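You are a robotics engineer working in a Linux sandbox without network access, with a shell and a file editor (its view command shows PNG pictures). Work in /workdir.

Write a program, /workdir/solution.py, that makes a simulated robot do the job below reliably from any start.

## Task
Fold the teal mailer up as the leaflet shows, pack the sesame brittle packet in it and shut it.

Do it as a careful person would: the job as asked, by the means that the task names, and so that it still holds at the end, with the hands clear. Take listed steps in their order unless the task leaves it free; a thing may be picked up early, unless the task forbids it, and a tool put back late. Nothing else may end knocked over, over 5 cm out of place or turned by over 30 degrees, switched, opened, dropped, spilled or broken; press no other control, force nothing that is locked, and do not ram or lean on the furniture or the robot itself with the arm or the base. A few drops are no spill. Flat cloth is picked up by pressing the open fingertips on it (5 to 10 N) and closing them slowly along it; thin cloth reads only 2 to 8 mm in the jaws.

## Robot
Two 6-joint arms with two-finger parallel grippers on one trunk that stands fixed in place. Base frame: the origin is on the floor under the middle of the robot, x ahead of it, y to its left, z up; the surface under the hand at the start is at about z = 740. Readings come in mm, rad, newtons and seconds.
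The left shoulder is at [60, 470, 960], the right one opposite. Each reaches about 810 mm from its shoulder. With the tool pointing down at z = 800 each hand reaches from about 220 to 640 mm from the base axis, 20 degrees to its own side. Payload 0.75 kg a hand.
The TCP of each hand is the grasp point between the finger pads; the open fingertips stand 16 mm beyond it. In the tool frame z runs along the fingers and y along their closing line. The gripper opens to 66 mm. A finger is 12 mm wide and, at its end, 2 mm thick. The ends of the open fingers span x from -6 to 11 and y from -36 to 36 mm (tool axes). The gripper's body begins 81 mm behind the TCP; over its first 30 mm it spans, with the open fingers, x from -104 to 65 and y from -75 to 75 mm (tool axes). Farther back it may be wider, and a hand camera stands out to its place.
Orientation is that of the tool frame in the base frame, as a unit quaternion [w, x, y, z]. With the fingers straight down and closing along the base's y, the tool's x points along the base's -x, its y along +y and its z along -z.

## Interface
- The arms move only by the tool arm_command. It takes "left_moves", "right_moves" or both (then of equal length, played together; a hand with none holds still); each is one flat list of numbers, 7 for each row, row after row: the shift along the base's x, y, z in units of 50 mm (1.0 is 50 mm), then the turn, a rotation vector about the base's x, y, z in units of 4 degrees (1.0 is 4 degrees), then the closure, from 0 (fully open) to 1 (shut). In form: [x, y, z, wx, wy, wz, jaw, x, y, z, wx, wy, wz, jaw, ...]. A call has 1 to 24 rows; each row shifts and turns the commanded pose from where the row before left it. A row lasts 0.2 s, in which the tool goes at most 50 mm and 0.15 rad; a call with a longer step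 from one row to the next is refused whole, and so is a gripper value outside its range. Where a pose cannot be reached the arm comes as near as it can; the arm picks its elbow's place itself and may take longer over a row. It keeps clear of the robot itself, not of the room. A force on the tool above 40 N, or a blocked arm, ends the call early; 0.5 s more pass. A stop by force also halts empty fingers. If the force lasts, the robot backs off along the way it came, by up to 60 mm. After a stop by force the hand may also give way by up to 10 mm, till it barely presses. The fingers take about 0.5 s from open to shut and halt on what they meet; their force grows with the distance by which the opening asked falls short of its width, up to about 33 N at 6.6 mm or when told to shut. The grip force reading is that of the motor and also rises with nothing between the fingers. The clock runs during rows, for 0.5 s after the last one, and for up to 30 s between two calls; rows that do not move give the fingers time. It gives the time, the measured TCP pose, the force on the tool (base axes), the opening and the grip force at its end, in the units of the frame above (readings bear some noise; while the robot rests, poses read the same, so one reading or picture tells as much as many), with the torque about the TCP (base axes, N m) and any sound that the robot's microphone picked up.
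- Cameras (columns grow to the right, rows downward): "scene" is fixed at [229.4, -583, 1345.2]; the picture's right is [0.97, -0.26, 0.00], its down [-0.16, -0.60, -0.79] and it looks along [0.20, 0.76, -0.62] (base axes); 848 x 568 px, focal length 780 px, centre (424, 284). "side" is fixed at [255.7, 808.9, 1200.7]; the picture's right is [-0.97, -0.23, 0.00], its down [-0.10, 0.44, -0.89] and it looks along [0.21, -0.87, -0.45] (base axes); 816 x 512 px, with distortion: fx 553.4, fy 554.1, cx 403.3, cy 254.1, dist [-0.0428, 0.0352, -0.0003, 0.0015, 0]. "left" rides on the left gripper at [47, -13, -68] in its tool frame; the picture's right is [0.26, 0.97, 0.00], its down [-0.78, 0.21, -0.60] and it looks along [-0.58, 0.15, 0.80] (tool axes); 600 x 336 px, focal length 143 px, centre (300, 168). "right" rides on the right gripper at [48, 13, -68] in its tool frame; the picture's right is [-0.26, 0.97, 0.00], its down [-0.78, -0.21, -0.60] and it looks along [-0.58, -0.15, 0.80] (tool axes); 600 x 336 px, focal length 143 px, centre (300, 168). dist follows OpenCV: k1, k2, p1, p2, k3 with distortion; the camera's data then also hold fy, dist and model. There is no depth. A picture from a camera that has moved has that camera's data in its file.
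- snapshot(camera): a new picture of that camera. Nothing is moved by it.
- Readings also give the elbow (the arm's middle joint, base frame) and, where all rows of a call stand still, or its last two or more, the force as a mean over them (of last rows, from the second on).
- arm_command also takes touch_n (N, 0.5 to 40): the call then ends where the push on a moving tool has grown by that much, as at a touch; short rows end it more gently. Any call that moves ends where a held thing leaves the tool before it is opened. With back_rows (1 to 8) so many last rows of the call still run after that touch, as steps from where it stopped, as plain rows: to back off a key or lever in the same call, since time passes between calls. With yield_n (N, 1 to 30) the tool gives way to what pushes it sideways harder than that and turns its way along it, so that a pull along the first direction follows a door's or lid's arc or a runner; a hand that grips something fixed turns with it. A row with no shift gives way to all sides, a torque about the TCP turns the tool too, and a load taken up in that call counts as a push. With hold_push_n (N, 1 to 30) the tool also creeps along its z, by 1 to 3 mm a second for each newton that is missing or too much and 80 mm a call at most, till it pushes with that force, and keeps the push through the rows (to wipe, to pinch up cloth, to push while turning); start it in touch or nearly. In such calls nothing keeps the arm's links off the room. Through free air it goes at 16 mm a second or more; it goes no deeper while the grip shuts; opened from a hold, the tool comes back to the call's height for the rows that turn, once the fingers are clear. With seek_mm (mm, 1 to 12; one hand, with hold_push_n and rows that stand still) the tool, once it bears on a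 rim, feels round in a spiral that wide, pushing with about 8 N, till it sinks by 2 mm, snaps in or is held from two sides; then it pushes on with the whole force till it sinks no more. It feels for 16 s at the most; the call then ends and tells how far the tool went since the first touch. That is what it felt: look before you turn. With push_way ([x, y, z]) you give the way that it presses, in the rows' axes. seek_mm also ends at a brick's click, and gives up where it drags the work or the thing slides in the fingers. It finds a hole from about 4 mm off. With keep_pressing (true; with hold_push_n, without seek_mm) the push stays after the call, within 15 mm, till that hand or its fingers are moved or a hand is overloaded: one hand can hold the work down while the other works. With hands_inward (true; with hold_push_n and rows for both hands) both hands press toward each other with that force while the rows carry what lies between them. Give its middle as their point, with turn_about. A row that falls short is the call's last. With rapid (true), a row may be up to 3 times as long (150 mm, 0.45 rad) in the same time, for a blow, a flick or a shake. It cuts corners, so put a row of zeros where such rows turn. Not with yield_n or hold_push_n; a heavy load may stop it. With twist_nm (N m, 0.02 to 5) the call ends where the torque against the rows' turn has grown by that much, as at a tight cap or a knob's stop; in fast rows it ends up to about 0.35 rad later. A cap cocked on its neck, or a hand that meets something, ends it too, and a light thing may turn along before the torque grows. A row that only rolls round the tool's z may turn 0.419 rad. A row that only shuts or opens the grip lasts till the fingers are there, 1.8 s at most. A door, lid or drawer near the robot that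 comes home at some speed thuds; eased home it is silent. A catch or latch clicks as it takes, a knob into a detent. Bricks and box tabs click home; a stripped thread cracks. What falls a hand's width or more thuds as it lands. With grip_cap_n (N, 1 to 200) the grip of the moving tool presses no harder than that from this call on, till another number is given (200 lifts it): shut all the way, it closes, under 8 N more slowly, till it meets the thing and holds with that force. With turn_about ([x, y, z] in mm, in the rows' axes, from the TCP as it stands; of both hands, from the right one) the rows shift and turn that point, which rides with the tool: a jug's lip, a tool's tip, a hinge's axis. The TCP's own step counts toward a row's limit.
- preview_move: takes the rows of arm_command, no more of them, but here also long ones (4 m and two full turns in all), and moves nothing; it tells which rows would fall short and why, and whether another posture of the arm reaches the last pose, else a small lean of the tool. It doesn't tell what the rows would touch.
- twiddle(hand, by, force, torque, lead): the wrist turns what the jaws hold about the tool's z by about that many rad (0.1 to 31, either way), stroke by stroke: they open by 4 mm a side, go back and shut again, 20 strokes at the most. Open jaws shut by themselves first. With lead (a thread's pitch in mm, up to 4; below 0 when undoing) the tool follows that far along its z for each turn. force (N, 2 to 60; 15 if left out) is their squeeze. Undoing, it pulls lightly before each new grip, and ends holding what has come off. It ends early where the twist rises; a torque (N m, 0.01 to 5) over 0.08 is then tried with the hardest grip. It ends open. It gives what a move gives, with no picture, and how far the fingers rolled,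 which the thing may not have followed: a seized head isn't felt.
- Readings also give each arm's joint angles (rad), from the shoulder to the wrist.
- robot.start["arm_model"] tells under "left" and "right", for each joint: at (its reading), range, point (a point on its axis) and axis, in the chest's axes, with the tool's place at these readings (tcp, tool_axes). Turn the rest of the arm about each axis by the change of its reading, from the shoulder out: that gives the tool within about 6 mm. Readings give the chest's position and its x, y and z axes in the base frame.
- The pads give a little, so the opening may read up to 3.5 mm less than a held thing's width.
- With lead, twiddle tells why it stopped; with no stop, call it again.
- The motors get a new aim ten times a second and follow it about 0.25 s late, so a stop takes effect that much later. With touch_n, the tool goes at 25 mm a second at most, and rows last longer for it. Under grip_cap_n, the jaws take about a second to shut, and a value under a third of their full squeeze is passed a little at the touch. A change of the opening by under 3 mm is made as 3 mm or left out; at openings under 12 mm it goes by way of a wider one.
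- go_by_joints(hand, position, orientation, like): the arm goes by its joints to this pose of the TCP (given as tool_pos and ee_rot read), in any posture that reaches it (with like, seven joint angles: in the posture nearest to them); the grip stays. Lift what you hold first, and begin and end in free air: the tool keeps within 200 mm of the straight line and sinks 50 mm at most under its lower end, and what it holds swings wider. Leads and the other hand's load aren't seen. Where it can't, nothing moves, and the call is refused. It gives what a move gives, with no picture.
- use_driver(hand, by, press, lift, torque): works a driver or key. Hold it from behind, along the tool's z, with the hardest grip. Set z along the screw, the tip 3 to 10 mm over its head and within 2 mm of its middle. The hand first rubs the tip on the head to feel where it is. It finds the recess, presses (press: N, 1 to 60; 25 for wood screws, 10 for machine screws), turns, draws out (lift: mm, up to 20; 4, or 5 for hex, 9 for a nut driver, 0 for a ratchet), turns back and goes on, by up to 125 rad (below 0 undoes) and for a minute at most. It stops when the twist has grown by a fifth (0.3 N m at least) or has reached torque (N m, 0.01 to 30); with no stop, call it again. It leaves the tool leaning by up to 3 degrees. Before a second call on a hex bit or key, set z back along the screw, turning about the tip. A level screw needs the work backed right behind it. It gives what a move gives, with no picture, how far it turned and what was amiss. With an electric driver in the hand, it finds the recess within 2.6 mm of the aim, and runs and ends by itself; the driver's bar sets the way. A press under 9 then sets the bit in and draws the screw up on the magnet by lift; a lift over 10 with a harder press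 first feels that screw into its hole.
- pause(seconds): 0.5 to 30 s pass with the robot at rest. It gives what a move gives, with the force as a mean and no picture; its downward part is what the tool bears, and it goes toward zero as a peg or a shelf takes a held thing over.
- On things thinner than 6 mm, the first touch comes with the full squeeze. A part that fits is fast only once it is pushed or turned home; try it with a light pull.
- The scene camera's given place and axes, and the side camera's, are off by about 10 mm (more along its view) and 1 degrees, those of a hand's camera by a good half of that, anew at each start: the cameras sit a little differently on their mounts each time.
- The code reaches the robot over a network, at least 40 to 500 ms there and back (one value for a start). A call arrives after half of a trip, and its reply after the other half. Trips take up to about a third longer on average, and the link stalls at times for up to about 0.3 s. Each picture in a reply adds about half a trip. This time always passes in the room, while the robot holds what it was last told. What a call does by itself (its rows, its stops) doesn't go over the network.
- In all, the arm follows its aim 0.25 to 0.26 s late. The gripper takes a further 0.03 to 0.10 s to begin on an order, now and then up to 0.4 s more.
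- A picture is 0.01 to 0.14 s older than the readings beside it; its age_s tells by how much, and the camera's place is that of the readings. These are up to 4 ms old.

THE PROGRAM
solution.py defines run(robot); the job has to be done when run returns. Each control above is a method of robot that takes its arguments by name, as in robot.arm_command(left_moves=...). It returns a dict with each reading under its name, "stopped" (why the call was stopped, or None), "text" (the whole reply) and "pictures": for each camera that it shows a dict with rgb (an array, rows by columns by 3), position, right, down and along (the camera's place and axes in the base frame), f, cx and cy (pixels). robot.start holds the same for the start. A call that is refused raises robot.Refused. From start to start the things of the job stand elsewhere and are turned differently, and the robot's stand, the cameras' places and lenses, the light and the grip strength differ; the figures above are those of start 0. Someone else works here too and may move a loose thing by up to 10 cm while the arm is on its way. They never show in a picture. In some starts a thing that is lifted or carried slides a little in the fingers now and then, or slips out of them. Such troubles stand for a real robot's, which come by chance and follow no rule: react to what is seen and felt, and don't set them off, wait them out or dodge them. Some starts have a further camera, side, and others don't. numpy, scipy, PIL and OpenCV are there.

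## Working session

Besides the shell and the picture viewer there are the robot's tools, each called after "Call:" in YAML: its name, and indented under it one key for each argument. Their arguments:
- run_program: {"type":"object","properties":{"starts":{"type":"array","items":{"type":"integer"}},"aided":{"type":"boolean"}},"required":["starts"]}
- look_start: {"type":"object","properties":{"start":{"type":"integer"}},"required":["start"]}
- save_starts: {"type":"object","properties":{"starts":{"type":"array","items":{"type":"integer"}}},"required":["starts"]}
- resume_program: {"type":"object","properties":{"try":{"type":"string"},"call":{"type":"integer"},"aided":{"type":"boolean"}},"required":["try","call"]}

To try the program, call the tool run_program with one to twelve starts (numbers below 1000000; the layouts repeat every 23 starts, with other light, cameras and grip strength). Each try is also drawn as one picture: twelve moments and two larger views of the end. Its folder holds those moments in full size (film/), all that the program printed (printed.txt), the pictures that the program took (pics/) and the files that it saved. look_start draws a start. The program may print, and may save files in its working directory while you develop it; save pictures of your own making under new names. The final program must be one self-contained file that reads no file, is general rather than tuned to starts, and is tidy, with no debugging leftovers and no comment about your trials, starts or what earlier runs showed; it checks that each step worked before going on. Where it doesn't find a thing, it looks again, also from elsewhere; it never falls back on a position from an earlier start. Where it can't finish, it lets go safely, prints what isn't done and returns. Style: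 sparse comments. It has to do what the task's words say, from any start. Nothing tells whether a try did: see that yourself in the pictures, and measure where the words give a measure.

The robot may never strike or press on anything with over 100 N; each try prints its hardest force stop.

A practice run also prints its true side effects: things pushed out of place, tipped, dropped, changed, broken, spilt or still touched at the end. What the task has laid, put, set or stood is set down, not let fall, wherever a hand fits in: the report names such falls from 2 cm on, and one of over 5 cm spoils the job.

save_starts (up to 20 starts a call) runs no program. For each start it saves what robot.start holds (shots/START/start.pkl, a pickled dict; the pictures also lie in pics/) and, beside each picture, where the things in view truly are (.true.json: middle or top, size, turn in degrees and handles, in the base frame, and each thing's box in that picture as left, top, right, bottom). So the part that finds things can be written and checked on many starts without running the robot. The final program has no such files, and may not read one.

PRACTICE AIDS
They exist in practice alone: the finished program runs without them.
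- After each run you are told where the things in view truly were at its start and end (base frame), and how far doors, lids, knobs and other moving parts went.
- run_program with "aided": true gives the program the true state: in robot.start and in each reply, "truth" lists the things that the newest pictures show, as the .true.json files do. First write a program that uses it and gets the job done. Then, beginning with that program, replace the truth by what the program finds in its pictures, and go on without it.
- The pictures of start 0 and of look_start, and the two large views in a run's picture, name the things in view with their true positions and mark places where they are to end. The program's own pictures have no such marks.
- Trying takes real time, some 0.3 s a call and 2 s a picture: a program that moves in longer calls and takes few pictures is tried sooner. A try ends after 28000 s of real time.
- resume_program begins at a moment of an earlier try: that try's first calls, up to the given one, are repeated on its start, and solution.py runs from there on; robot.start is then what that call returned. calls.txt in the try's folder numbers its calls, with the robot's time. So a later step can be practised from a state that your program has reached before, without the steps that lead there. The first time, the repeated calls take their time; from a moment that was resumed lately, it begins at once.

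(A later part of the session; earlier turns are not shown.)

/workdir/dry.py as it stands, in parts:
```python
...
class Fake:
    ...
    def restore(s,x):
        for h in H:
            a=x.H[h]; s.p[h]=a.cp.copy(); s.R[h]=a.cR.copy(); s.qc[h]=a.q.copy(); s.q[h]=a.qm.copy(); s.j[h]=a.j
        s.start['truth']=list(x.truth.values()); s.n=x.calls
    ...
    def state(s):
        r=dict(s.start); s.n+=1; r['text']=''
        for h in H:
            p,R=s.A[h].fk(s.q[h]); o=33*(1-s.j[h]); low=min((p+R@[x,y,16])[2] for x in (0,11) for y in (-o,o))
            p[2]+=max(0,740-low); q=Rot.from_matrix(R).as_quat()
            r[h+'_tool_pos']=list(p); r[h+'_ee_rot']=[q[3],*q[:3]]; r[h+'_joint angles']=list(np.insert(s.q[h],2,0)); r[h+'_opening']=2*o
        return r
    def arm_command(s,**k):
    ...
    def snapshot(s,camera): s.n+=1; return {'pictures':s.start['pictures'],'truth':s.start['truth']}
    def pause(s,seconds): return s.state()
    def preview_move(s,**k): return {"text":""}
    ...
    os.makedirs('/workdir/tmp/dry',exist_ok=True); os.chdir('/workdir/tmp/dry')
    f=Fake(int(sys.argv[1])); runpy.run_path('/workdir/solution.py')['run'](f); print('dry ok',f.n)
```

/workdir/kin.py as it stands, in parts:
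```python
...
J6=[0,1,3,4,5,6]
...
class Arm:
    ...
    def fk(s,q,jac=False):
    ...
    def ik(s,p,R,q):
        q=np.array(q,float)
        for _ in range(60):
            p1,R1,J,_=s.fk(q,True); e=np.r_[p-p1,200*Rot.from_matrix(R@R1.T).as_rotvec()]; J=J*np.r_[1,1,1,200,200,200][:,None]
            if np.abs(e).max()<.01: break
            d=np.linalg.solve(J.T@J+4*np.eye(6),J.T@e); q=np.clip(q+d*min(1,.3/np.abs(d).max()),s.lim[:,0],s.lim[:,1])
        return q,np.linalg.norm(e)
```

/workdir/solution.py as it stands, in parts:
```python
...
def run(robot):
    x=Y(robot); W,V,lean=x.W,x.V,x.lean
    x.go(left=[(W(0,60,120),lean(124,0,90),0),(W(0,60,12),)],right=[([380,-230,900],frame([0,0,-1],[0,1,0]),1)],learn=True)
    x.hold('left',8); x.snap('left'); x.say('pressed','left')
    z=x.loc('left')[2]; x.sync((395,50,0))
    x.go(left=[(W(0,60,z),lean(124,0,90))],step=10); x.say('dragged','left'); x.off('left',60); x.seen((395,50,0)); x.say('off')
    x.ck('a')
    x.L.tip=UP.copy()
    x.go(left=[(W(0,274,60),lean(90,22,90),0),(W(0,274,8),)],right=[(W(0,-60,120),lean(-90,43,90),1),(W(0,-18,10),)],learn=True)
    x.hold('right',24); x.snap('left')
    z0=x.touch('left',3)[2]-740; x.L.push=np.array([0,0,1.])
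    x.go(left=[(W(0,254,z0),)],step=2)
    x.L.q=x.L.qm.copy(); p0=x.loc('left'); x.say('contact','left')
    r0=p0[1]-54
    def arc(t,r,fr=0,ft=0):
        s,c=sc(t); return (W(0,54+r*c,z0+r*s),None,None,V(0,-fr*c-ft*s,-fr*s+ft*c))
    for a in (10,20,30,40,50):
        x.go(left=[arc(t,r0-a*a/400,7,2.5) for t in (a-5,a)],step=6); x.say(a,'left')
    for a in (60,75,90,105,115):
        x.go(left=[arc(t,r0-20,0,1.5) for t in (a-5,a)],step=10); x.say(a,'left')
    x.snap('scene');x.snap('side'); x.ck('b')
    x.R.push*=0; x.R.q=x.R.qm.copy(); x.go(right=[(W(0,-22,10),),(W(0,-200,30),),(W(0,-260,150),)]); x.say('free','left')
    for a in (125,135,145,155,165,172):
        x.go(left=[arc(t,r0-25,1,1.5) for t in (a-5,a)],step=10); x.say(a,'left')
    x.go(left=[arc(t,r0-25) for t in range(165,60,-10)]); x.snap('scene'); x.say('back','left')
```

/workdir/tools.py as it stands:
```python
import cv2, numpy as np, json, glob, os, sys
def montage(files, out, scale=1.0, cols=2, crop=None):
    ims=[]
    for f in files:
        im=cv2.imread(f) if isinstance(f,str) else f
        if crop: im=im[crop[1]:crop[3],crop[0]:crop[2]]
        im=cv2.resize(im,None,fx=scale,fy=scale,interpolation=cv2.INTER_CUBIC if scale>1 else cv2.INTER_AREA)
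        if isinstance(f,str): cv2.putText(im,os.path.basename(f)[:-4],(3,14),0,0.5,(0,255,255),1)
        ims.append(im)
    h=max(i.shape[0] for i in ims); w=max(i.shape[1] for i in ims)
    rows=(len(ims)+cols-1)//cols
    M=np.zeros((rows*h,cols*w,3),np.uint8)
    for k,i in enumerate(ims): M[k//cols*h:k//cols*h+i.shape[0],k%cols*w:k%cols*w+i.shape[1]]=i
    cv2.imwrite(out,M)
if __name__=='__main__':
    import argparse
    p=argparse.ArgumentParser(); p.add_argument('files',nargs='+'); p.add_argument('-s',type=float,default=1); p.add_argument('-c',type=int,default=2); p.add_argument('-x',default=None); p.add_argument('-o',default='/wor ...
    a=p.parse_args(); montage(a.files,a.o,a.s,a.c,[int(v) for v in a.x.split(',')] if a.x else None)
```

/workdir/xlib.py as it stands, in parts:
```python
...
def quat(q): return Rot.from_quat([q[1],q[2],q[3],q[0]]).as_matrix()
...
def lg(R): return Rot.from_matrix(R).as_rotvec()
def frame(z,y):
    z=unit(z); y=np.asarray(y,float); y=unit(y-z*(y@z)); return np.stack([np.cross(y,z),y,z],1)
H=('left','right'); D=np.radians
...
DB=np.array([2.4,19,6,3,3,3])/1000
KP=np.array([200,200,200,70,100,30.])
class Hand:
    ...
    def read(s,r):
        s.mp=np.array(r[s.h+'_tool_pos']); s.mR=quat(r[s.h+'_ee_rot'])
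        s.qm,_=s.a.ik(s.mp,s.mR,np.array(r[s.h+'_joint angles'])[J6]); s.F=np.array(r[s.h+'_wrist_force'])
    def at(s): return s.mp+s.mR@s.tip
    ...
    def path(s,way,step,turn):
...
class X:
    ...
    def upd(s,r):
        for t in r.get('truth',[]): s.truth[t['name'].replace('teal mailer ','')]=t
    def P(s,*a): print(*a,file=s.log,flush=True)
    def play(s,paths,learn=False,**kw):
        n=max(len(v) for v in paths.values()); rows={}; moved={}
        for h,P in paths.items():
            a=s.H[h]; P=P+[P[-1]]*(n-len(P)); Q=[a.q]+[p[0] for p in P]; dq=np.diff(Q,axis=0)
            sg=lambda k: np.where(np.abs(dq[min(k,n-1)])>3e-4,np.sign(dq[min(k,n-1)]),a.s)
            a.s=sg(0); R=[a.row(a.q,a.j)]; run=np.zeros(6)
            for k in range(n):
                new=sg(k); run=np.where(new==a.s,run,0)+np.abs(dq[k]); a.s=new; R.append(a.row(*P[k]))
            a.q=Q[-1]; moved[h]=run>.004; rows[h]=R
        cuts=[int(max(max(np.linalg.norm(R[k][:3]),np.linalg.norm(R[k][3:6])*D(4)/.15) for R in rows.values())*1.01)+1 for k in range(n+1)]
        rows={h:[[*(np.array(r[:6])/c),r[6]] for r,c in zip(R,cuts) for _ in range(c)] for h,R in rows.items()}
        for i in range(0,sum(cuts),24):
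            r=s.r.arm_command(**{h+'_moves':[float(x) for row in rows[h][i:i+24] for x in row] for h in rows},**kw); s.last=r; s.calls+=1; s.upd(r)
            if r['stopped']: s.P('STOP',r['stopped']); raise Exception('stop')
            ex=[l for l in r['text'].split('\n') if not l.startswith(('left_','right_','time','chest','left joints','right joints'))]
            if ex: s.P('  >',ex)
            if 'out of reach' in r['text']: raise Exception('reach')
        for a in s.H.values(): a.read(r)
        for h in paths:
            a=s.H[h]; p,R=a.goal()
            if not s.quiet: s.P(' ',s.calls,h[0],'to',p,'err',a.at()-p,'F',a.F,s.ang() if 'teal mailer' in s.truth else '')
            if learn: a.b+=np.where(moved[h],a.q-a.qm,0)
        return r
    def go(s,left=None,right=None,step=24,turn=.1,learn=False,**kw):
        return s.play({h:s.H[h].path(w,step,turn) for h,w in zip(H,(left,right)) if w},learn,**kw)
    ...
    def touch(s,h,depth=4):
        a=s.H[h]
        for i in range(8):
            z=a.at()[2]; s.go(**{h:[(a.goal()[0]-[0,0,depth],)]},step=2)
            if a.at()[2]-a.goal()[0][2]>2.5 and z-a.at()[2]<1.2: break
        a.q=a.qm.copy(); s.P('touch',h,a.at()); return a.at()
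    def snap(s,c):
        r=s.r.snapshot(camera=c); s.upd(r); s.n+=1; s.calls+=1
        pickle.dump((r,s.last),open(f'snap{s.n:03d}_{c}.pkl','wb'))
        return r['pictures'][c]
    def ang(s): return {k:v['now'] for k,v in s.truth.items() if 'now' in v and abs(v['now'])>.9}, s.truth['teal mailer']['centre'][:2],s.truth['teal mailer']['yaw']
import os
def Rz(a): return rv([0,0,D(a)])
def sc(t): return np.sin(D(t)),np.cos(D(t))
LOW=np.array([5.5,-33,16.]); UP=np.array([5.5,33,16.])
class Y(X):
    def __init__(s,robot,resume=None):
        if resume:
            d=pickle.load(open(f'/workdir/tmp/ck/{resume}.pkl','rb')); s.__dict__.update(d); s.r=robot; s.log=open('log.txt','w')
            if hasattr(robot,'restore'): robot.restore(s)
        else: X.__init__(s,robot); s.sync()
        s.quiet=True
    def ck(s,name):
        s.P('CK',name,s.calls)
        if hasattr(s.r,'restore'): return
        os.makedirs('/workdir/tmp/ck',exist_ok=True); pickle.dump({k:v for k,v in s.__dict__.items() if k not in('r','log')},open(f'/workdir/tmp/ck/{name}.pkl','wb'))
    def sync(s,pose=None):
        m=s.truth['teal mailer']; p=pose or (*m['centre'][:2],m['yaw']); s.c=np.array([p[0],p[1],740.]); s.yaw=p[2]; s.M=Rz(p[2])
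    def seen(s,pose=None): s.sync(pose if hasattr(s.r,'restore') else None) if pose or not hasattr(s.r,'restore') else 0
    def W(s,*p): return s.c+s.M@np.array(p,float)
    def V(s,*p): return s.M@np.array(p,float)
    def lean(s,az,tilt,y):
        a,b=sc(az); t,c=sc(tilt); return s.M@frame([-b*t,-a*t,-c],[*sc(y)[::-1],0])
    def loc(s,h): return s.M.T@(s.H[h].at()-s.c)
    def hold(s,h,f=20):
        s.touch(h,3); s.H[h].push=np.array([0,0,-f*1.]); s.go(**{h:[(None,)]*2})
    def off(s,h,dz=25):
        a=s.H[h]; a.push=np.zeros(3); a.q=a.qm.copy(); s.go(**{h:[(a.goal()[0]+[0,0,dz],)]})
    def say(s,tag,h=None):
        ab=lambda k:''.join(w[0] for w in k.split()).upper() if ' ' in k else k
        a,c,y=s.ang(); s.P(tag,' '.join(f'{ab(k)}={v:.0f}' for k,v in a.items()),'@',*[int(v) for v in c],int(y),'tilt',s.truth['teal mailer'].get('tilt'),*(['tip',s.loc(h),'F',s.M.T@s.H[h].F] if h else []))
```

Call:
run_program:
  starts: [19]
  aided: true

```text
start 19: the program ran to its end; ended at 72 s after 42 calls; force stops 0; side effects: none; picture: runs/017_start19/film.png
truly, at the start (base frame, mm): teal mailer middle [420.0, -13.0, 741.0], turned 4.0 degrees; sesame brittle packet middle [466.0, -183.0, 753.0], turned -156.0 degrees; teal mailer inside top [420.0, -9.0, 743.0], turned 4.0 degrees; pleated sleeve middle [505.0, -400.0, 782.0], turned 90.0 degrees; carbon cartridge middle [395.0, -365.0, 776.0], turned 90.0 degrees; teal mailer left lid wing middle [315.0, 141.0, 741.0], turned to 0.0 degrees (shut 90.0, open 0.0); teal mailer left back ear middle [309.0, 59.0, 741.0], turned to 0.0 degrees (shut 90.0, open 0.0); teal mailer lid middle [409.0, 146.0, 741.0], turned to -0.0 degrees (shut 90.0, open 0.0); teal mailer back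 wall middle [414.0, 67.0, 741.0], turned to -0.0 degrees (shut 90.0, open 0.0); teal mailer tuck flap middle [404.0, 221.0, 741.0], turned to -0.0 degrees (shut 90.0, open 0.0); teal mailer left outer wall middle [308.0, -21.0, 741.0], turned to -0.0 degrees (shut 90.0, open 0.0); teal mailer left wall top middle [278.0, -23.0, 741.0], turned to 0.0 degrees (shut 90.0, open 0.0); teal mailer left inner wall middle [249.0, -25.0, 741.0], turned to 0.0 degrees (shut 90.0, open 0.0); teal mailer right lid wing middle [502.0, 154.0, 741.0], turned to 0.0 degrees (shut 90.0, open 0.0); teal mailer right back ear middle [520.0, 73.0, 741.0], turned to 0.0 degrees (shut 90.0, open 0.0); filter lever middle [286.0, -360.0, 749.0], turned -120.0 degrees
truly, at the end (base frame, mm): teal mailer middle [409.0, 36.0, 742.0], turned 5.0 degrees; sesame brittle packet middle [466.0, -183.0, 753.0], turned -156.0 degrees; teal mailer inside top [408.0, 40.0, 743.0], turned 5.0 degrees; teal mailer back wall middle [402.0, 116.0, 742.0], turned to 0.0 degrees (shut 90.0, open 0.0); teal mailer lid middle [396.0, 195.0, 742.0], turned to -0.0 degrees (shut 90.0, open 0.0); carbon cartridge middle [395.0, -365.0, 776.0], turned 90.0 degrees; teal mailer right lid wing middle [489.0, 204.0, 742.0], turned to 0.2 degrees (shut 90.0, open 0.0); teal mailer left lid wing middle [302.0, 188.0, 742.0], turned to 0.1 degrees (shut 90.0, open 0.0); teal mailer right back ear middle [508.0, 124.0, 742.0], turned to 0.1 degrees (shut 90.0, open 0.0); teal mailer left back ear middle [297.0, 106.0, 742.0], turned to 0.1 degrees (shut 90.0, open 0.0); teal mailer tuck flap middle [389.0, 270.0, 741.0], turned to -0.0 degrees (shut 90.0, open 0.0); pleated sleeve middle [505.0, -400.0, 782.0],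 turned 90.0 degrees; filter lever middle [286.0, -360.0, 749.0], turned -120.0 degrees; teal mailer right outer wall middle [521.0, 45.0, 742.0], turned to 0.0 degrees (shut 90.0, open 0.0); teal mailer front wall middle [415.0, -44.0, 742.0], turned to 0.0 degrees (shut 90.0, open 0.0); teal mailer left outer wall middle [297.0, 27.0, 742.0], turned to 0.0 degrees (shut 90.0, open 0.0)
truly, parts that move: teal mailer left lid wing turns from 90 (shut) to 0 (open) degrees: 0 at the start, 0 to 0.2 on the way, 0.1 at the end; teal mailer left back ear turns from 90 (shut) to 0 (open) degrees: 0 at the start, 0 to 0.1 on the way, 0.1 at the end; teal mailer lid turns from 90 (shut) to 0 (open) degrees: -0 at the start, -0 to -0 on the way, -0 at the end; teal mailer back wall turns from 90 (shut) to 0 (open) degrees: -0 at the start, -0 to -0 on the way, 0 at the end; teal mailer tuck flap turns from 90 (shut) to 0 (open) degrees: -0 at the start, -0 to -0 on the way, -0 at the end; teal mailer left outer wall turns from 90 (shut) to 0 (open) degrees: -0 at the start, -0 to -0 on the way, 0 at the end; teal mailer left wall top turns from 90 (shut) to 0 (open) degrees: 0 at the start, 0 to 0 on the way, 0 at the end; teal mailer left inner wall turns from 90 (shut) to 0 (open) degrees: 0 at the start, 0 to 0 on the way, 0 at the end
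```

```bash
cd /workdir && R=$(ls -d runs/* | tail -1); cat $R/log.txt; python3 tools.py $R/film/0[3-9]*.png $R/film/10*.png -s 0.6 -c 4
```

```text
touch left [416.5  48.6 742.9]
pressed  @ 422 -15 4 tilt 0 tip [ 1.  61.7  2.8] F [ 2.  -4.2 16.3]
dragged  @ 407 33 5 tilt 0 tip [ 0.1 56.6  3.1] F [  7.4 -10.5   3.3]
off  @ 407 33 5 tilt 0
CK a 9
touch right [396.6  35.2 743.2]
touch left [392.3 325.6 739.8]
contact  @ 409 37 5 tilt 0 tip [ -1.1 254.    0.5] F [-5.9  3.1  4.1]
10  @ 409 37 5 tilt 0 tip [  1.4 242.4  40. ] F [-1.8  1.2 -6.3]
20  @ 409 37 5 tilt 0 tip [  1.6 233.   72.2] F [ 0.3  0.5 -6.4]
30  @ 409 37 5 tilt 0 tip [  0.3 217.2 101.6] F [-0.4  0.5 -6.6]
40  @ 409 37 5 tilt 0 tip [ -0.6 196.4 127.1] F [ 1.   1.  -6.3]
50  @ 409 37 5 tilt 0 tip [ -1.1 170.9 148.1] F [-0.6  0.8 -5.4]
60  @ 409 37 5 tilt 0 tip [  1.  141.  155.2] F [-7.6  6.  -1. ]
75  @ 409 37 5 tilt 0 tip [  1.3  97.3 171.2] F [-8.1  6.5 -2.1]
90  @ 409 37 5 tilt 0 tip [  0.8  50.4 175.7] F [-9.3  8.1 -2.1]
105  @ 409 37 5 tilt 0 tip [  0.6   4.8 167.5] F [-9.7  9.6 -2. ]
115  @ 409 37 5 tilt 0 tip [ -1.  -25.3 155.1] F [-8.6 10.4 -1.9]
CK b 33
free  @ 409 36 5 tilt 0 tip [ -0.7 -26.1 155.4] F [-6.8  7.7 -0.5]
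125  @ 409 36 5 tilt 0 tip [ -1.6 -46.6 131.8] F [-9.5 12.3 -1.3]
135  @ 409 36 5 tilt 0 tip [ -1.7 -69.  110.8] F [-8.7 13.8 -1.4]
145  @ 409 36 5 tilt 0 tip [ -1.9 -86.9  86.1] F [-11.5  15.2   0. ]
155  @ 409 36 5 tilt 0 tip [  -3.7 -100.6   58.9] F [-10.3  15.1   1.5]
165  @ 409 36 5 tilt 0 tip [  -2.7 -111.5   30.3] F [-8.6 13.2  2.1]
172  @ 409 36 5 tilt 0 tip [  -3.  -114.2    8.5] F [-10.9  17.4   3.3]
back  @ 409 36 5 tilt 0 tip [  1.6 125.6 157.5] F [ 9.2 -7.   0.3]
```

View /workdir/tmp/m.png

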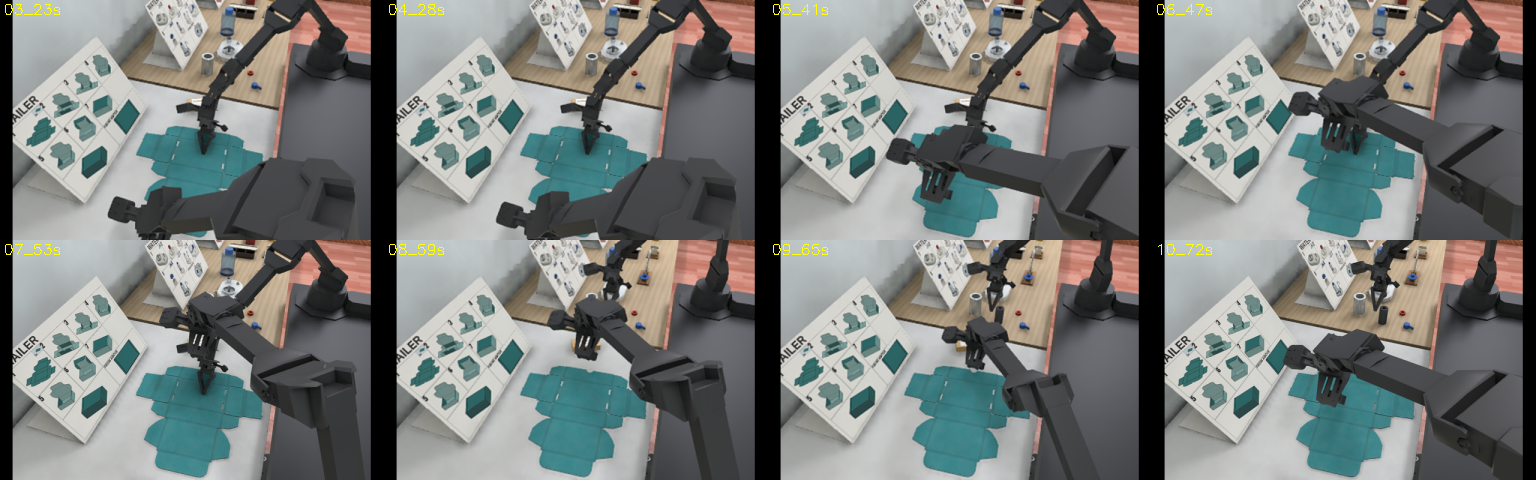

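```bash
cd /workdir && python3 - <<'E'
s=open('xlib.py').read()
s=s.replace("if hasattr(robot,'restore'): robot.restore(s)","if fake(robot): robot.restore(s)")
s=s.replace("if hasattr(s.r,'restore'): return","if fake(s.r): return")
s=s.replace("    def seen(s,pose=None): s.sync(pose if hasattr(s.r,'restore') else None) if pose or not hasattr(s.r,'restore') else 0\n","    def seen(s,pose=None):\n        if not fake(s.r): s.sync()\n        elif pose: s.sync(pose)\n")
s=s.replace("import os\n","import os\ndef fake(r): return type(r).__name__=='Fake'\n")
open('xlib.py','w').write(s)
s=open('solution.py').read()
a=s.index("    x.hold('left',8)"); b=s.index("    x.ck('a')")
s=s[:a]+"""    x.hold('left',16); x.snap('left'); x.say('pressed','left'); x.P(x.last['left_torque'])
    z=x.loc('left')[2]
    for pose in ((400,20,4),(395,50,4),(395,50,-20),(395,50,-45),(395,50,-20),(395,50,0)):
        x.sync(pose); x.go(left=[(W(0,60,z),lean(124,0,90))],step=10); x.say(pose,'left'); x.P(x.last['left_torque'])
    x.off('left',60); x.seen((395,50,0)); x.say('off')
"""+s[b:]
open('solution.py','w').write(s)
E
python3 dry.py 19
```

```text
dry ok 49
```

Call:
run_program:
  starts: [19]
  aided: true

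```text
start 19: the program crashed; ended at 17 s after 11 calls; force stops 1, the hardest at 40 N; side effects: gift mailer back is still touched; picture: runs/018_start19/film.png
truly, at the start (base frame, mm): teal mailer middle [420.0, -13.0, 741.0], turned 4.0 degrees; sesame brittle packet middle [466.0, -183.0, 753.0], turned -156.0 degrees; teal mailer inside top [420.0, -9.0, 743.0], turned 4.0 degrees; pleated sleeve middle [505.0, -400.0, 782.0], turned 90.0 degrees; carbon cartridge middle [395.0, -365.0, 776.0], turned 90.0 degrees; teal mailer left lid wing middle [315.0, 141.0, 741.0], turned to 0.0 degrees (shut 90.0, open 0.0); teal mailer left back ear middle [309.0, 59.0, 741.0], turned to 0.0 degrees (shut 90.0, open 0.0); teal mailer lid middle [409.0, 146.0, 741.0], turned to -0.0 degrees (shut 90.0, open 0.0); teal mailer back wall middle [414.0, 67.0, 741.0], turned to -0.0 degrees (shut 90.0, open 0.0); teal mailer tuck flap middle [404.0, 221.0, 741.0], turned to -0.0 degrees (shut 90.0, open 0.0); teal mailer left outer wall middle [308.0, -21.0, 741.0], turned to -0.0 degrees (shut 90.0, open 0.0); teal mailer left wall top middle [278.0, -23.0, 741.0], turned to 0.0 degrees (shut 90.0, open 0.0); teal mailer left inner wall middle [249.0, -25.0, 741.0], turned to 0.0 degrees (shut 90.0, open 0.0); teal mailer right lid wing middle [502.0, 154.0, 741.0], turned to 0.0 degrees (shut 90.0, open 0.0); teal mailer right back ear middle [520.0, 73.0, 741.0], turned to 0.0 degrees (shut 90.0, open 0.0); filter lever middle [286.0, -360.0, 749.0], turned -120.0 degrees
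truly, at the end (base frame, mm): teal mailer middle [438.0, 17.0, 742.0], turned -4.0 degrees; sesame brittle packet middle [466.0, -183.0, 753.0], turned -156.0 degrees; teal mailer inside top [439.0, 21.0, 743.0], turned -4.0 degrees; teal mailer back wall middle [443.0, 97.0, 741.0], turned to -0.0 degrees (shut 90.0, open 0.0); teal mailer lid middle [448.0, 176.0, 742.0], turned to 0.3 degrees (shut 90.0, open 0.0); teal mailer left back ear middle [338.0, 103.0, 742.0], turned to 0.6 degrees (shut 90.0, open 0.0); teal mailer right back ear middle [549.0, 89.0, 742.0], turned to 0.5 degrees (shut 90.0, open 0.0); teal mailer left lid wing middle [355.0, 183.0, 742.0], turned to 0.5 degrees (shut 90.0, open 0.0); teal mailer left outer wall middle [326.0, 24.0, 742.0], turned to 0.0 degrees (shut 90.0, open 0.0); teal mailer right lid wing middle [542.0, 171.0, 742.0], turned to 0.5 degrees (shut 90.0, open 0.0); teal mailer right outer wall middle [551.0, 10.0, 742.0], turned to 0.1 degrees (shut 90.0, open 0.0); teal mailer left wall top middle [296.0, 26.0, 742.0], turned to 0.0 degrees (shut 90.0, open 0.0); teal mailer front wall middle [433.0, -63.0, 742.0], turned to 0.1 degrees (shut 90.0, open 0.0); teal mailer tuck flap middle [453.0, 251.0, 742.0], turned to -0.0 degrees (shut 90.0, open 0.0); teal mailer right wall top middle [580.0, 8.0, 742.0], turned to 0.0 degrees (shut 90.0, open 0.0); teal mailer left inner wall middle [267.0, 28.0, 742.0], turned to 0.0 degrees (shut 90.0, open 0.0)
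truly, parts that move: teal mailer left lid wing turns from 90 (shut) to 0 (open) degrees: 0 at the start, 0 to 0.5 on the way, 0.5 at the end; teal mailer left back ear turns from 90 (shut) to 0 (open) degrees: 0 at the start, 0 to 0.6 on the way, 0.6 at the end; teal mailer lid turns from 90 (shut) to 0 (open) degrees: -0 at the start, -0 to 0.3 on the way, 0.3 at the end; teal mailer back wall turns from 90 (shut) to 0 (open) degrees: -0 at the start, -0.1 to -0 on the way, -0 at the end; teal mailer tuck flap turns from 90 (shut) to 0 (open) degrees: -0 at the start, -0 to -0 on the way, -0 at the end; teal mailer left outer wall turns from 90 (shut) to 0 (open) degrees: -0 at the start, -0 to 0.1 on the way, 0 at the end; teal mailer left wall top turns from 90 (shut) to 0 (open) degrees: 0 at the start, 0 to 0 on the way, 0 at the end; teal mailer left inner wall turns from 90 (shut) to 0 (open) degrees: 0 at the start, 0 to 0 on the way, 0 at the end
Traceback (most recent call last):
  File "solution.py", line 9, in run
    x.sync(pose); x.go(left=[(W(0,60,z),lean(124,0,90))],step=10); x.say(pose,'left'); x.P(x.last['left_torque'])
                  ~~~~^^^^^^^^^^^^^^^^^^^^^^^^^^^^^^^^^^^^^^^^^^^
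  File "/workdir/xlib.py", line 75, in go
    return s.play({h:s.H[h].path(w,step,turn) for h,w in zip(H,(left,right)) if w},learn,**kw)
           ~~~~~~^^^^^^^^^^^^^^^^^^^^^^^^^^^^^^^^^^^^^^^^^^^^^^^^^^^^^^^^^^^^^^^^^^^^^^^^^^^^^
  File "/workdir/xlib.py", line 64, in play
    if r['stopped']: s.P('STOP',r['stopped']); raise Exception('stop')
                                               ^^^^^^^^^^^^^^^^^^^^^^^
Exception: stop
```

```bash
cd /workdir && R=$(ls -d runs/* | tail -1); cat $R/log.txt; python3 tools.py $R/film/0[3-9]*.png $R/film/10*.png -s 0.6 -c 4
```

```text
touch left [416.7  48.7 742.9]
pressed  @ 421 -14 4 tilt 0 tip [ 1.1 61.8  2.7] F [  8.9 -14.2  26.4]
[0.7, 0.41, 0.11]
(400, 20, 4)  @ 402 12 4 tilt 0 tip [ 0.2 57.9  2.9] F [  8.2 -12.7  10.1]
[0.0, 0.06, 0.03]
(395, 50, 4)  @ 394 38 4 tilt 0 tip [-3.  55.2  2.8] F [  6.2 -12.7   9.8]
[0.48, 0.17, 0.02]
(395, 50, -20)  @ 412 33 0 tilt 0 tip [-8.5 53.9  2.7] F [-19.6   2.6  28.1]
[0.68, -0.36, 0.5]
STOP stopped in row 6 (left hand): the force on the tool passed its limit at 40 N (the readings are from after the stop); the commanded pose is now the measured one
```

View /workdir/tmp/m.png

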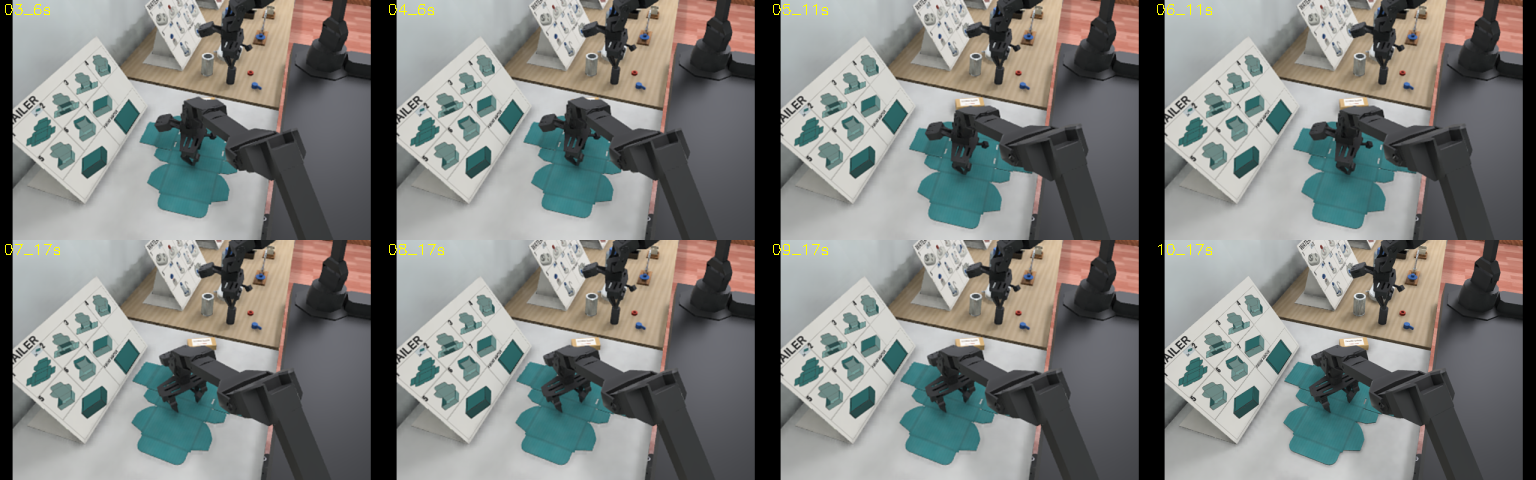

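```bash
cd /workdir && cat > tmp/a1.py <<'E'
import sys; sys.path.insert(0,'/workdir')
from xlib import *
np.set_printoptions(precision=2)
st,data=pickle.load(open('runs/005_start19/data.pkl','rb'))
A={h:Arm(st,h) for h in H}; E=[];T=[]
for h,cp,cR,r1,r2,pic in data:
    r=r2; a=A[h]; q0=np.array(r[h+'_joint angles'])[J6]
    qm,_=a.ik(np.array(r[h+'_tool_pos']),quat(r[h+'_ee_rot']),q0); qc,e=a.ik(cp,cR,qm)
    p,R,J,_=a.fk(qm,True); tau=J[:3].T@r[h+'_wrist_force']/1000+J[3:].T@r[h+'_torque']
    E.append((qc-qm)*1000); T.append(tau)
E=np.array(E);T=np.array(T)
for j in range(6):
    k,b=np.polyfit(T[:,j],E[:,j],1); print(j,'K',round(-1000/k),'b',round(b,2),'res',np.std(E[:,j]-k*T[:,j]-b).round(2),'|e| pct',np.percentile(E[:,j],[5,25,50,75,95]))
print(len(data),sum(d[5] is not None for d in data))
E
python3 tmp/a1.py
```

```text
0 K -1469 b -2.87 res 11.13 |e| pct [-19.49 -12.79  -2.21   7.37  11.32]
1 K 183 b -7.76 res 18.8 |e| pct [-40.01 -29.22 -11.02   9.44  14.57]
2 K 491 b -5.0 res 11.9 |e| pct [-27.82 -13.05  -6.65   3.32  12.94]
3 K -20 b 31.85 res 123.8 |e| pct [-69.63 -19.29   5.52  25.9  324.64]
4 K 4622 b -9.03 res 13.98 |e| pct [-32.97 -16.96  -9.22   2.34  12.95]
5 K 2 b -47.28 res 135.46 |e| pct [-376.87  -57.41  -18.61   18.62   72.33]
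97 56
```

```bash
cd /workdir && cat >> xlib.py <<'E'
    def raw(s,ways,step=12,**kw):
        P={h:s.H[h].path(w,step,.1) for h,w in ways.items()}; n=max(map(len,P.values())); rows={}
        for h,p in P.items():
            a=s.H[h]; p0,R0=a.a.fk(a.q); rows[h]=[]
            for k in range(n):
                q,j,_=p[min(len(p)-1,round((k+1)*len(p)/n)-1)] if round((k+1)*len(p)/n)>0 else (a.q,a.j,0)
                p1,R1=a.a.fk(q); rows[h]+=[*((p1-p0)/50),*(lg(R1@R0.T)/D(4)),j]; a.cp=a.cp+p1-p0; a.cR=R1@R0.T@a.cR; p0,R0=p1,R1
            a.q,a.j=q,j
        for i in range(0,n,24):
            r=s.r.arm_command(**{h+'_moves':[float(v) for v in rows[h][i*7:i*7+168]] for h in rows},**kw); s.got(r)
        return r
    def got(s,r):
        s.last=r; s.calls+=1; s.upd(r)
        ex=[l for l in r['text'].split('\n') if not l.startswith(('left_','right_','time','chest','left joints','right joints'))]
        if ex: s.P('  >',ex)
        for a in s.H.values(): a.read(r)
    def jump(s,h,p,R):
        a=s.H[h]; q,e=a.a.ik(p-R@a.tip,R,a.qm); a.s=np.sign(q-a.qm); a.q=q; a.push=np.zeros(3); a.cp,a.cR=a.a.fk(q+a.b+a.db*a.s); w=Rot.from_matrix(a.cR).as_quat()
        s.got(s.r.go_by_joints(hand=h,position=[float(v) for v in a.cp],orientation=[float(v) for v in w[[3,0,1,2]]],like=[float(v) for v in np.insert(q,2,0)]))
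        s.P('jump',h,'err',a.at()-p)
E
python3 - <<'E'
s=open('/workdir/xlib.py').read()
s=s.replace("        for a in s.H.values(): a.read(r)\n        for h in paths:","        for a in s.H.values(): a.read(r)\n        with open('trace.pkl','ab') as f: pickle.dump([(h,a.a.ik(a.cp,a.cR,a.qm)[0],a.qm,a.F,r[h+'_torque'],a.q,a.s,a.b,a.push) for h,a in s.H.items() if h in paths],f)\n        for h in paths:")
open('/workdir/xlib.py','w').write(s)
s=open('/workdir/dry.py').read()
s=s.replace("    def pause(","""    def go_by_joints(s,hand,position,orientation,like):
        s.p[hand]=np.array(position); s.R[hand]=quat(orientation); s.qc[hand]=s.q[hand]=np.array(like)[J6]; return s.state()
    def pause(""")
open('/workdir/dry.py','w').write(s)
s=open('/workdir/solution.py').read()
a=s.index("    x.go(left=[(W(0,60,120)"); b=s.index("    x.ck('a')")
s=s[:a]+"""    RL=frame([.1,-.2,-1],[1,0,0]); RR=frame([.2,.5,-1],[-1,0,0])
    x.go(left=[(W(0,120,120),RL,1),(W(0,120,8),)],right=[(W(0,-80,150),RR,1),(W(0,-80,8),)],learn=True)
    kw=dict(hold_push_n=4,push_way=[0,0,-1])
    x.raw({h:[(None,)]*8 for h in H},**kw); x.say('pressed','left'); x.say('pressed','right')
    for pose in ((395,50,4),(395,50,-20),(395,50,-35),(395,50,-20),(395,50,0)):
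        x.sync(pose); x.raw({'left':[(W(0,120,8),)],'right':[(W(0,-80,8),)]},step=6,**kw); x.say(pose,'left'); x.say(pose,'right')
    x.raw({'left':[(W(0,120,60),)],'right':[(W(0,-80,60),)]},step=20); x.say(pose,'left'); x.say(pose,'right')
    x.jump('left',W(0,130,70),RL); x.jump('right',W(0,-90,70),RR)
    x.seen((395,50,0)); x.say('off')
"""+s[b:]
open('/workdir/solution.py','w').write(s)
E
python3 dry.py 19
```

```text
dry ok 44
```

Call:
run_program:
  starts: [19]
  aided: true

```text
start 19: the program crashed; ended at 40 s after 22 calls; force stops 1, the hardest at 46 N; side effects: gift mailer is still touched; picture: runs/019_start19/film.png
truly, at the start (base frame, mm): teal mailer middle [420.0, -13.0, 741.0], turned 4.0 degrees; sesame brittle packet middle [466.0, -183.0, 753.0], turned -156.0 degrees; teal mailer inside top [420.0, -9.0, 743.0], turned 4.0 degrees; pleated sleeve middle [505.0, -400.0, 782.0], turned 90.0 degrees; carbon cartridge middle [395.0, -365.0, 776.0], turned 90.0 degrees; teal mailer left lid wing middle [315.0, 141.0, 741.0], turned to 0.0 degrees (shut 90.0, open 0.0); teal mailer left back ear middle [309.0, 59.0, 741.0], turned to 0.0 degrees (shut 90.0, open 0.0); teal mailer lid middle [409.0, 146.0, 741.0], turned to -0.0 degrees (shut 90.0, open 0.0); teal mailer back wall middle [414.0, 67.0, 741.0], turned to -0.0 degrees (shut 90.0, open 0.0); teal mailer tuck flap middle [404.0, 221.0, 741.0], turned to -0.0 degrees (shut 90.0, open 0.0); teal mailer left outer wall middle [308.0, -21.0, 741.0], turned to -0.0 degrees (shut 90.0, open 0.0); teal mailer left wall top middle [278.0, -23.0, 741.0], turned to 0.0 degrees (shut 90.0, open 0.0); teal mailer left inner wall middle [249.0, -25.0, 741.0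], turned to 0.0 degrees (shut 90.0, open 0.0); teal mailer right lid wing middle [502.0, 154.0, 741.0], turned to 0.0 degrees (shut 90.0, open 0.0); teal mailer right back ear middle [520.0, 73.0, 741.0], turned to 0.0 degrees (shut 90.0, open 0.0); filter lever middle [286.0, -360.0, 749.0], turned -120.0 degrees
truly, at the end (base frame, mm): teal mailer middle [391.0, 62.0, 742.0], turned 3.0 degrees; sesame brittle packet middle [466.0, -183.0, 753.0], turned -156.0 degrees; teal mailer inside top [391.0, 66.0, 743.0], turned 3.0 degrees; teal mailer tuck flap middle [378.0, 297.0, 742.0], turned to -0.0 degrees (shut 90.0, open 0.0); teal mailer front wall middle [395.0, -18.0, 742.0], turned to 0.4 degrees (shut 90.0, open 0.0); holder bar middle [385.0, 371.0, 750.0], turned -180.0 degrees; teal mailer lid middle [382.0, 222.0, 741.0], turned to 0.0 degrees (shut 90.0, open 0.0); teal mailer left front ear middle [289.0, -22.0, 742.0], turned to 0.3 degrees (shut 90.0, open 0.0); teal mailer right front ear middle [501.0, -11.0, 742.0], turned to 0.1 degrees (shut 90.0, open 0.0); teal mailer left outer wall middle [279.0, 56.0, 742.0], turned to 0.0 degrees (shut 90.0, open 0.0); teal mailer back wall middle [386.0, 143.0, 741.0], turned to -0.0 degrees (shut 90.0, open 0.0); teal mailer right outer wall middle [503.0, 69.0, 742.0], turned to 0.0 degrees (shut 90.0, open 0.0); teal mailer right lid wing middle [476.0, 228.0, 742.0], turned to 0.6 degrees (shut 90.0, open 0.0); teal mailer left lid wing middle [288.0, 218.0, 742.0], turned to 0.5 degrees (shut 90.0, open 0.0); holder bar middle [385.0, 423.0, 750.0], turned -180.0 degrees; teal mailer left wall top middle [249.0, 55.0, 742.0], turned to -0.0 degrees (shut 90.0, open 0.0)
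truly, parts that move: teal mailer left lid wing turns from 90 (shut) to 0 (open) degrees: 0 at the start, 0 to 0.5 on the way, 0.5 at the end; teal mailer left back ear turns from 90 (shut) to 0 (open) degrees: 0 at the start, 0 to 0.3 on the way, 0.3 at the end; teal mailer lid turns from 90 (shut) to 0 (open) degrees: -0 at the start, -0 to 0.1 on the way, 0 at the end; teal mailer back wall turns from 90 (shut) to 0 (open) degrees: -0 at the start, -0.1 to -0 on the way, -0 at the end; teal mailer tuck flap turns from 90 (shut) to 0 (open) degrees: -0 at the start, -0 to 0.1 on the way, -0 at the end; teal mailer left outer wall turns from 90 (shut) to 0 (open) degrees: -0 at the start, -0 to 0.2 on the way, 0 at the end; teal mailer left wall top turns from 90 (shut) to 0 (open) degrees: 0 at the start, 0 to 0 on the way, -0 at the end; teal mailer left inner wall turns from 90 (shut) to 0 (open) degrees: 0 at the start, 0 to 0 on the way, 0 at the end
Traceback (most recent call last):
  File "solution.py", line 19, in run
    x.go(left=[(W(0,254,z0),)],step=2)
    ~~~~^^^^^^^^^^^^^^^^^^^^^^^^^^^^^^
  File "/workdir/xlib.py", line 76, in go
    return s.play({h:s.H[h].path(w,step,turn) for h,w in zip(H,(left,right)) if w},learn,**kw)
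           ~~~~~~^^^^^^^^^^^^^^^^^^^^^^^^^^^^^^^^^^^^^^^^^^^^^^^^^^^^^^^^^^^^^^^^^^^^^^^^^^^^^
  File "/workdir/xlib.py", line 64, in play
    if r['stopped']: s.P('STOP',r['stopped']); raise Exception('stop')
                                               ^^^^^^^^^^^^^^^^^^^^^^^
Exception: stop
```

```bash
cd /workdir && R=$(ls -d runs/* | tail -1); cat $R/log.txt | cut -c1-250; python3 tools.py $R/film/0[3-9]*.png $R/film/10*.png -s 0.6 -c 4
```

```text
pressed  @ 420 -12 4 tilt 0 tip [ -3.9 125.2   3.5] F [ 0.9 -0.8  5.9]
pressed  @ 420 -12 4 tilt 0 tip [ -4.5 -82.2   4.5] F [-8.1 -6.6  9. ]
(395, 50, 4)  @ 402 41 6 tilt 0 tip [ -2.4 118.2   3.3] F [  6.4 -10.2   6.8]
(395, 50, 4)  @ 402 41 6 tilt 0 tip [  0.4 -86.2   4.6] F [-7.  -9.5  5.9]
(395, 50, -20)  @ 399 45 -5 tilt 0 tip [ -9.9 120.3   3.5] F [-11.5   2.1   5.9]
(395, 50, -20)  @ 399 45 -5 tilt 0 tip [ 11.9 -79.3   4.3] F [9.3 8.8 6.3]
(395, 50, -35)  @ 396 48 -14 tilt 0 tip [ -9.5 120.3   3.4] F [-13.8  -0.3   7.7]
(395, 50, -35)  @ 396 48 -14 tilt 0 tip [ 11.6 -76.3   4.3] F [7.3 9.3 9.2]
(395, 50, -20)  @ 391 51 -11 tilt 0 tip [  1.6 122.1   3.5] F [13.2 -4.1  6.6]
(395, 50, -20)  @ 391 51 -11 tilt 0 tip [ -9.5 -77.4   4.3] F [-6.9 -5.7  9.2]
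(395, 50, 0)  @ 387 51 2 tilt 0 tip [  5.5 123.3   3.6] F [12.  -5.2  7.2]
(395, 50, 0)  @ 387 51 2 tilt 0 tip [ -9.  -78.2   4.8] F [-8.9 -6.6  6.7]
(395, 50, 0)  @ 385 48 3 tilt 0 tip [-10.1 129.9  32.6] F [ 1.2 -0.6 -5.4]
(395, 50, 0)  @ 385 48 3 tilt 0 tip [ -8.7 -87.8  28.9] F [ 1.   1.5 -7. ]
jump left err [ 2.   1.8 -6.6]
jump right err [ -2.5  -1.4 -14.5]
off  @ 385 48 3 tilt 0
CK a 10
touch right [387.2  33.4 742.9]
touch left [368.4 321.7 739.7]
STOP stopped in row 4 (right hand): the force on the tool passed its limit at 46 N (the readings are from after the stop); the commanded pose is now the measured one
```

View /workdir/tmp/m.png

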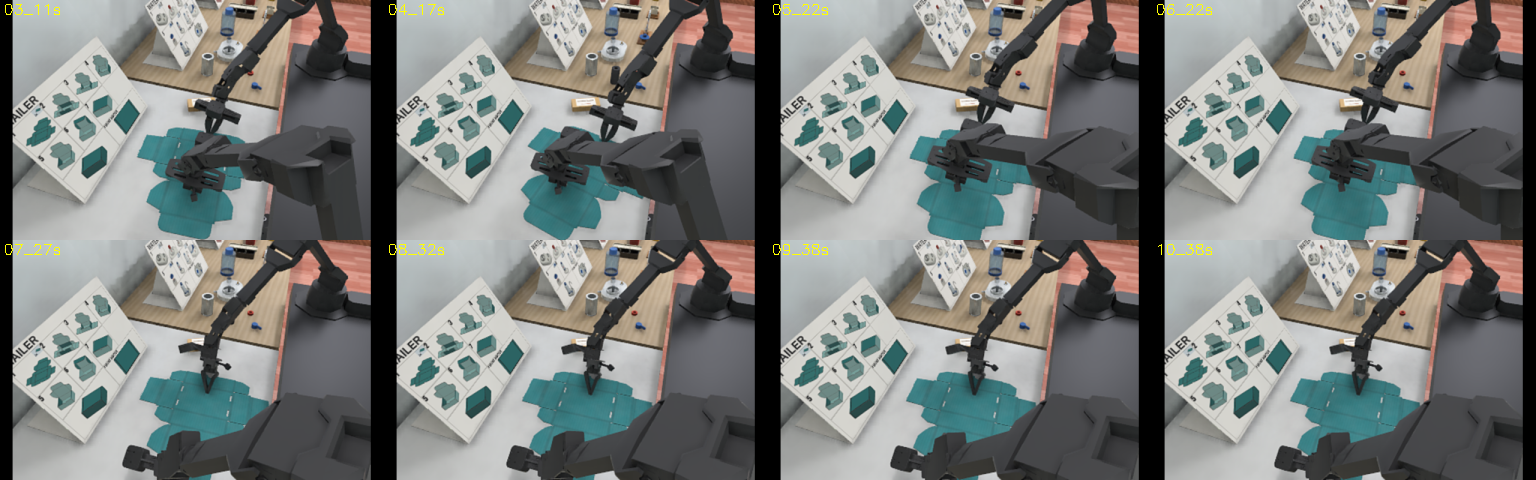

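```bash
cd /workdir && cat > tmp/a2.py <<'E'
import sys; sys.path.insert(0,'/workdir')
from xlib import *
np.set_printoptions(precision=1)
st=pickle.load(open('shots/19/start.pkl','rb')); A={h:Arm(st,h) for h in H}
f=open(sys.argv[1]+'/trace.pkl','rb'); T=[]
try:
    while 1: T+=pickle.load(f)
except EOFError: pass
for h,qc,qm,F,tq,q,s,b,push in T[int(sys.argv[2]):int(sys.argv[3])]:
    p,R,J,_=A[h].fk(qm,True); tau=J[:3].T@F/1000+J[3:].T@tq
    print(h[0],'e',(qc-qm)*1000,'tau/K',-tau/KP*1000,'b',b*1000,'F',F)
E
python3 tmp/a2.py runs/019_start19 0 40; tail -3 runs/019_start19/calls.txt
```

```text
l e [  9.3  11.7   7.7 -35.6 -34.8  32.1] tau/K [-2.7 11.2  7.5 -2.3  1.6  1.2] b [0. 0. 0. 0. 0. 0.] F [ 0.4 -1.8  4.4]
r e [ 10.2  17.5 -12.4 -22.7 -28.3  22.6] tau/K [ -3.    7.2  -7.8   1.7 -12.8   1.1] b [0. 0. 0. 0. 0. 0.] F [-6.  -4.9  6.3]
l e [-0.9 -4.1  1.3  0.5 -3.2  0.9] tau/K [ 0.2  7.3  6.4 -2.2 -0.1  1.4] b [ 11.7  -7.3   1.7 -38.6 -31.8  35.1] F [ 1.8 -0.4  3.7]
r e [  4.5  14.4 -13.4   3.9  -4.9 -10.5] tau/K [ -0.6  23.8  -2.2   1.2 -17.8   2.9] b [  7.8  -1.5   0.  -25.7 -25.3  25.6] F [ -6.7 -10.4  12.7]
r e [  2.    7.3 -14.9  -9.3   6.1   2.4] tau/K [ -1.9  17.6  -5.7   2.9 -14.    0.8] b [ 2.1 -4.6 -7.4  0.9 -1.9 -7.5] F [ -7.9 -10.1  10.4]
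r e [  2.9  10.2 -12.2 -12.1   0.7   6.6] tau/K [ -2.6  23.7  -3.1   0.5 -16.1   0. ] b [ 2.1 -4.6 -7.4  0.9 -1.9 -7.5] F [ -8.4 -10.5  12.7]
r e [  2.6  15.  -13.2 -15.7   0.4   8.4] tau/K [ -0.7  28.8  -1.5  -0.1 -17.4   0.9] b [ 2.1 -4.6 -7.4  0.9 -1.9 -7.5] F [ -8.4 -11.9  14.8]
r e [  2.2  20.  -12.7 -15.3  -0.4   5.7] tau/K [ -4.2  33.1   1.1  -3.4 -20.   -1.1] b [ 2.1 -4.6 -7.4  0.9 -1.9 -7.5] F [ -9.1 -10.8  16.2]
r e [  5.9  82.6  26.1 -33.5 -14.8  -1.8] tau/K [ -1.5 108.   58.2 -40.5 -15.7   0.7] b [ 2.1 -4.6 -7.4  0.9 -1.9 -7.5] F [ 0.  -0.1 36.8]
l e [ -2.8 -11.4  -4.6  12.2  -4.3 -11.8] tau/K [-1.   0.1 -6.8  3.1 -7.7  0.9] b [  1.5 -23.1  -4.7  -2.5  -0.2   3.9] F [-3.5  1.5  2.5]
l e [-3.8 -2.4 -3.8  4.8 -1.4 -9.5] tau/K [-0.3  5.9  1.2 -0.6 -3.8  0.7] b [  1.5 -23.1  -4.7  -2.5  -0.2   3.9] F [-0.7  0.5  4.2]
l e [-0.8  0.2 -3.6  2.2 -8.1 -4. ] tau/K [ -2.   11.3  -5.3   1.5 -12.   -2.2] b [  1.5 -23.1  -4.7  -2.5  -0.2   3.9] F [-5.7  1.8 10.3]
l e [ -0.2   9.9  -5.8   5.4 -10.6 -18.3] tau/K [  2.1  20.2  -4.3   3.3 -13.7  -4.9] b [  1.5 -23.1  -4.7  -2.5  -0.2   3.9] F [-6.5  4.8 17. ]
20 37.7 s arm_command
21 38.9 s arm_command
22 40.4 s arm_command
```

```bash
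cd /workdir && python3 - <<'E'
s=open('/workdir/xlib.py').read()
s=s.replace("KP=np.array([200,200,200,70,100,30.])","KP=np.array([220,235,260,75,100,30.])")
s=s.replace("""s.touch(h,3); s.H[h].push=np.array([0,0,-f*1.]); s.go(**{h:[(None,)]*2})""","""a=s.H[h]; s.touch(h,3); a.s=a.s*0; a.push=np.array([0,0,-f*1.]); s.go(**{h:[(None,)]*2})
        if abs(a.F[2]-f)>3: a.push[2]+=a.F[2]-f; s.go(**{h:[(None,)]*2})
        s.P('hold',h,a.F)""")
open('/workdir/xlib.py','w').write(s)
s=open('/workdir/solution.py').read()
a=s.index("    x=Y(robot)"); b=s.index("    x.L.tip=UP")
s=s[:a]+"    x=Y(robot,'a'); W,V,lean=x.W,x.V,x.lean\n"+s[b:]
s=s.replace("x.hold('right',24)","x.hold('right',22)")
open('/workdir/solution.py','w').write(s)
E
python3 dry.py 19 | head -3
```

```text
call 37 line [19] {'hands': 6.08}
dry ok 45
```

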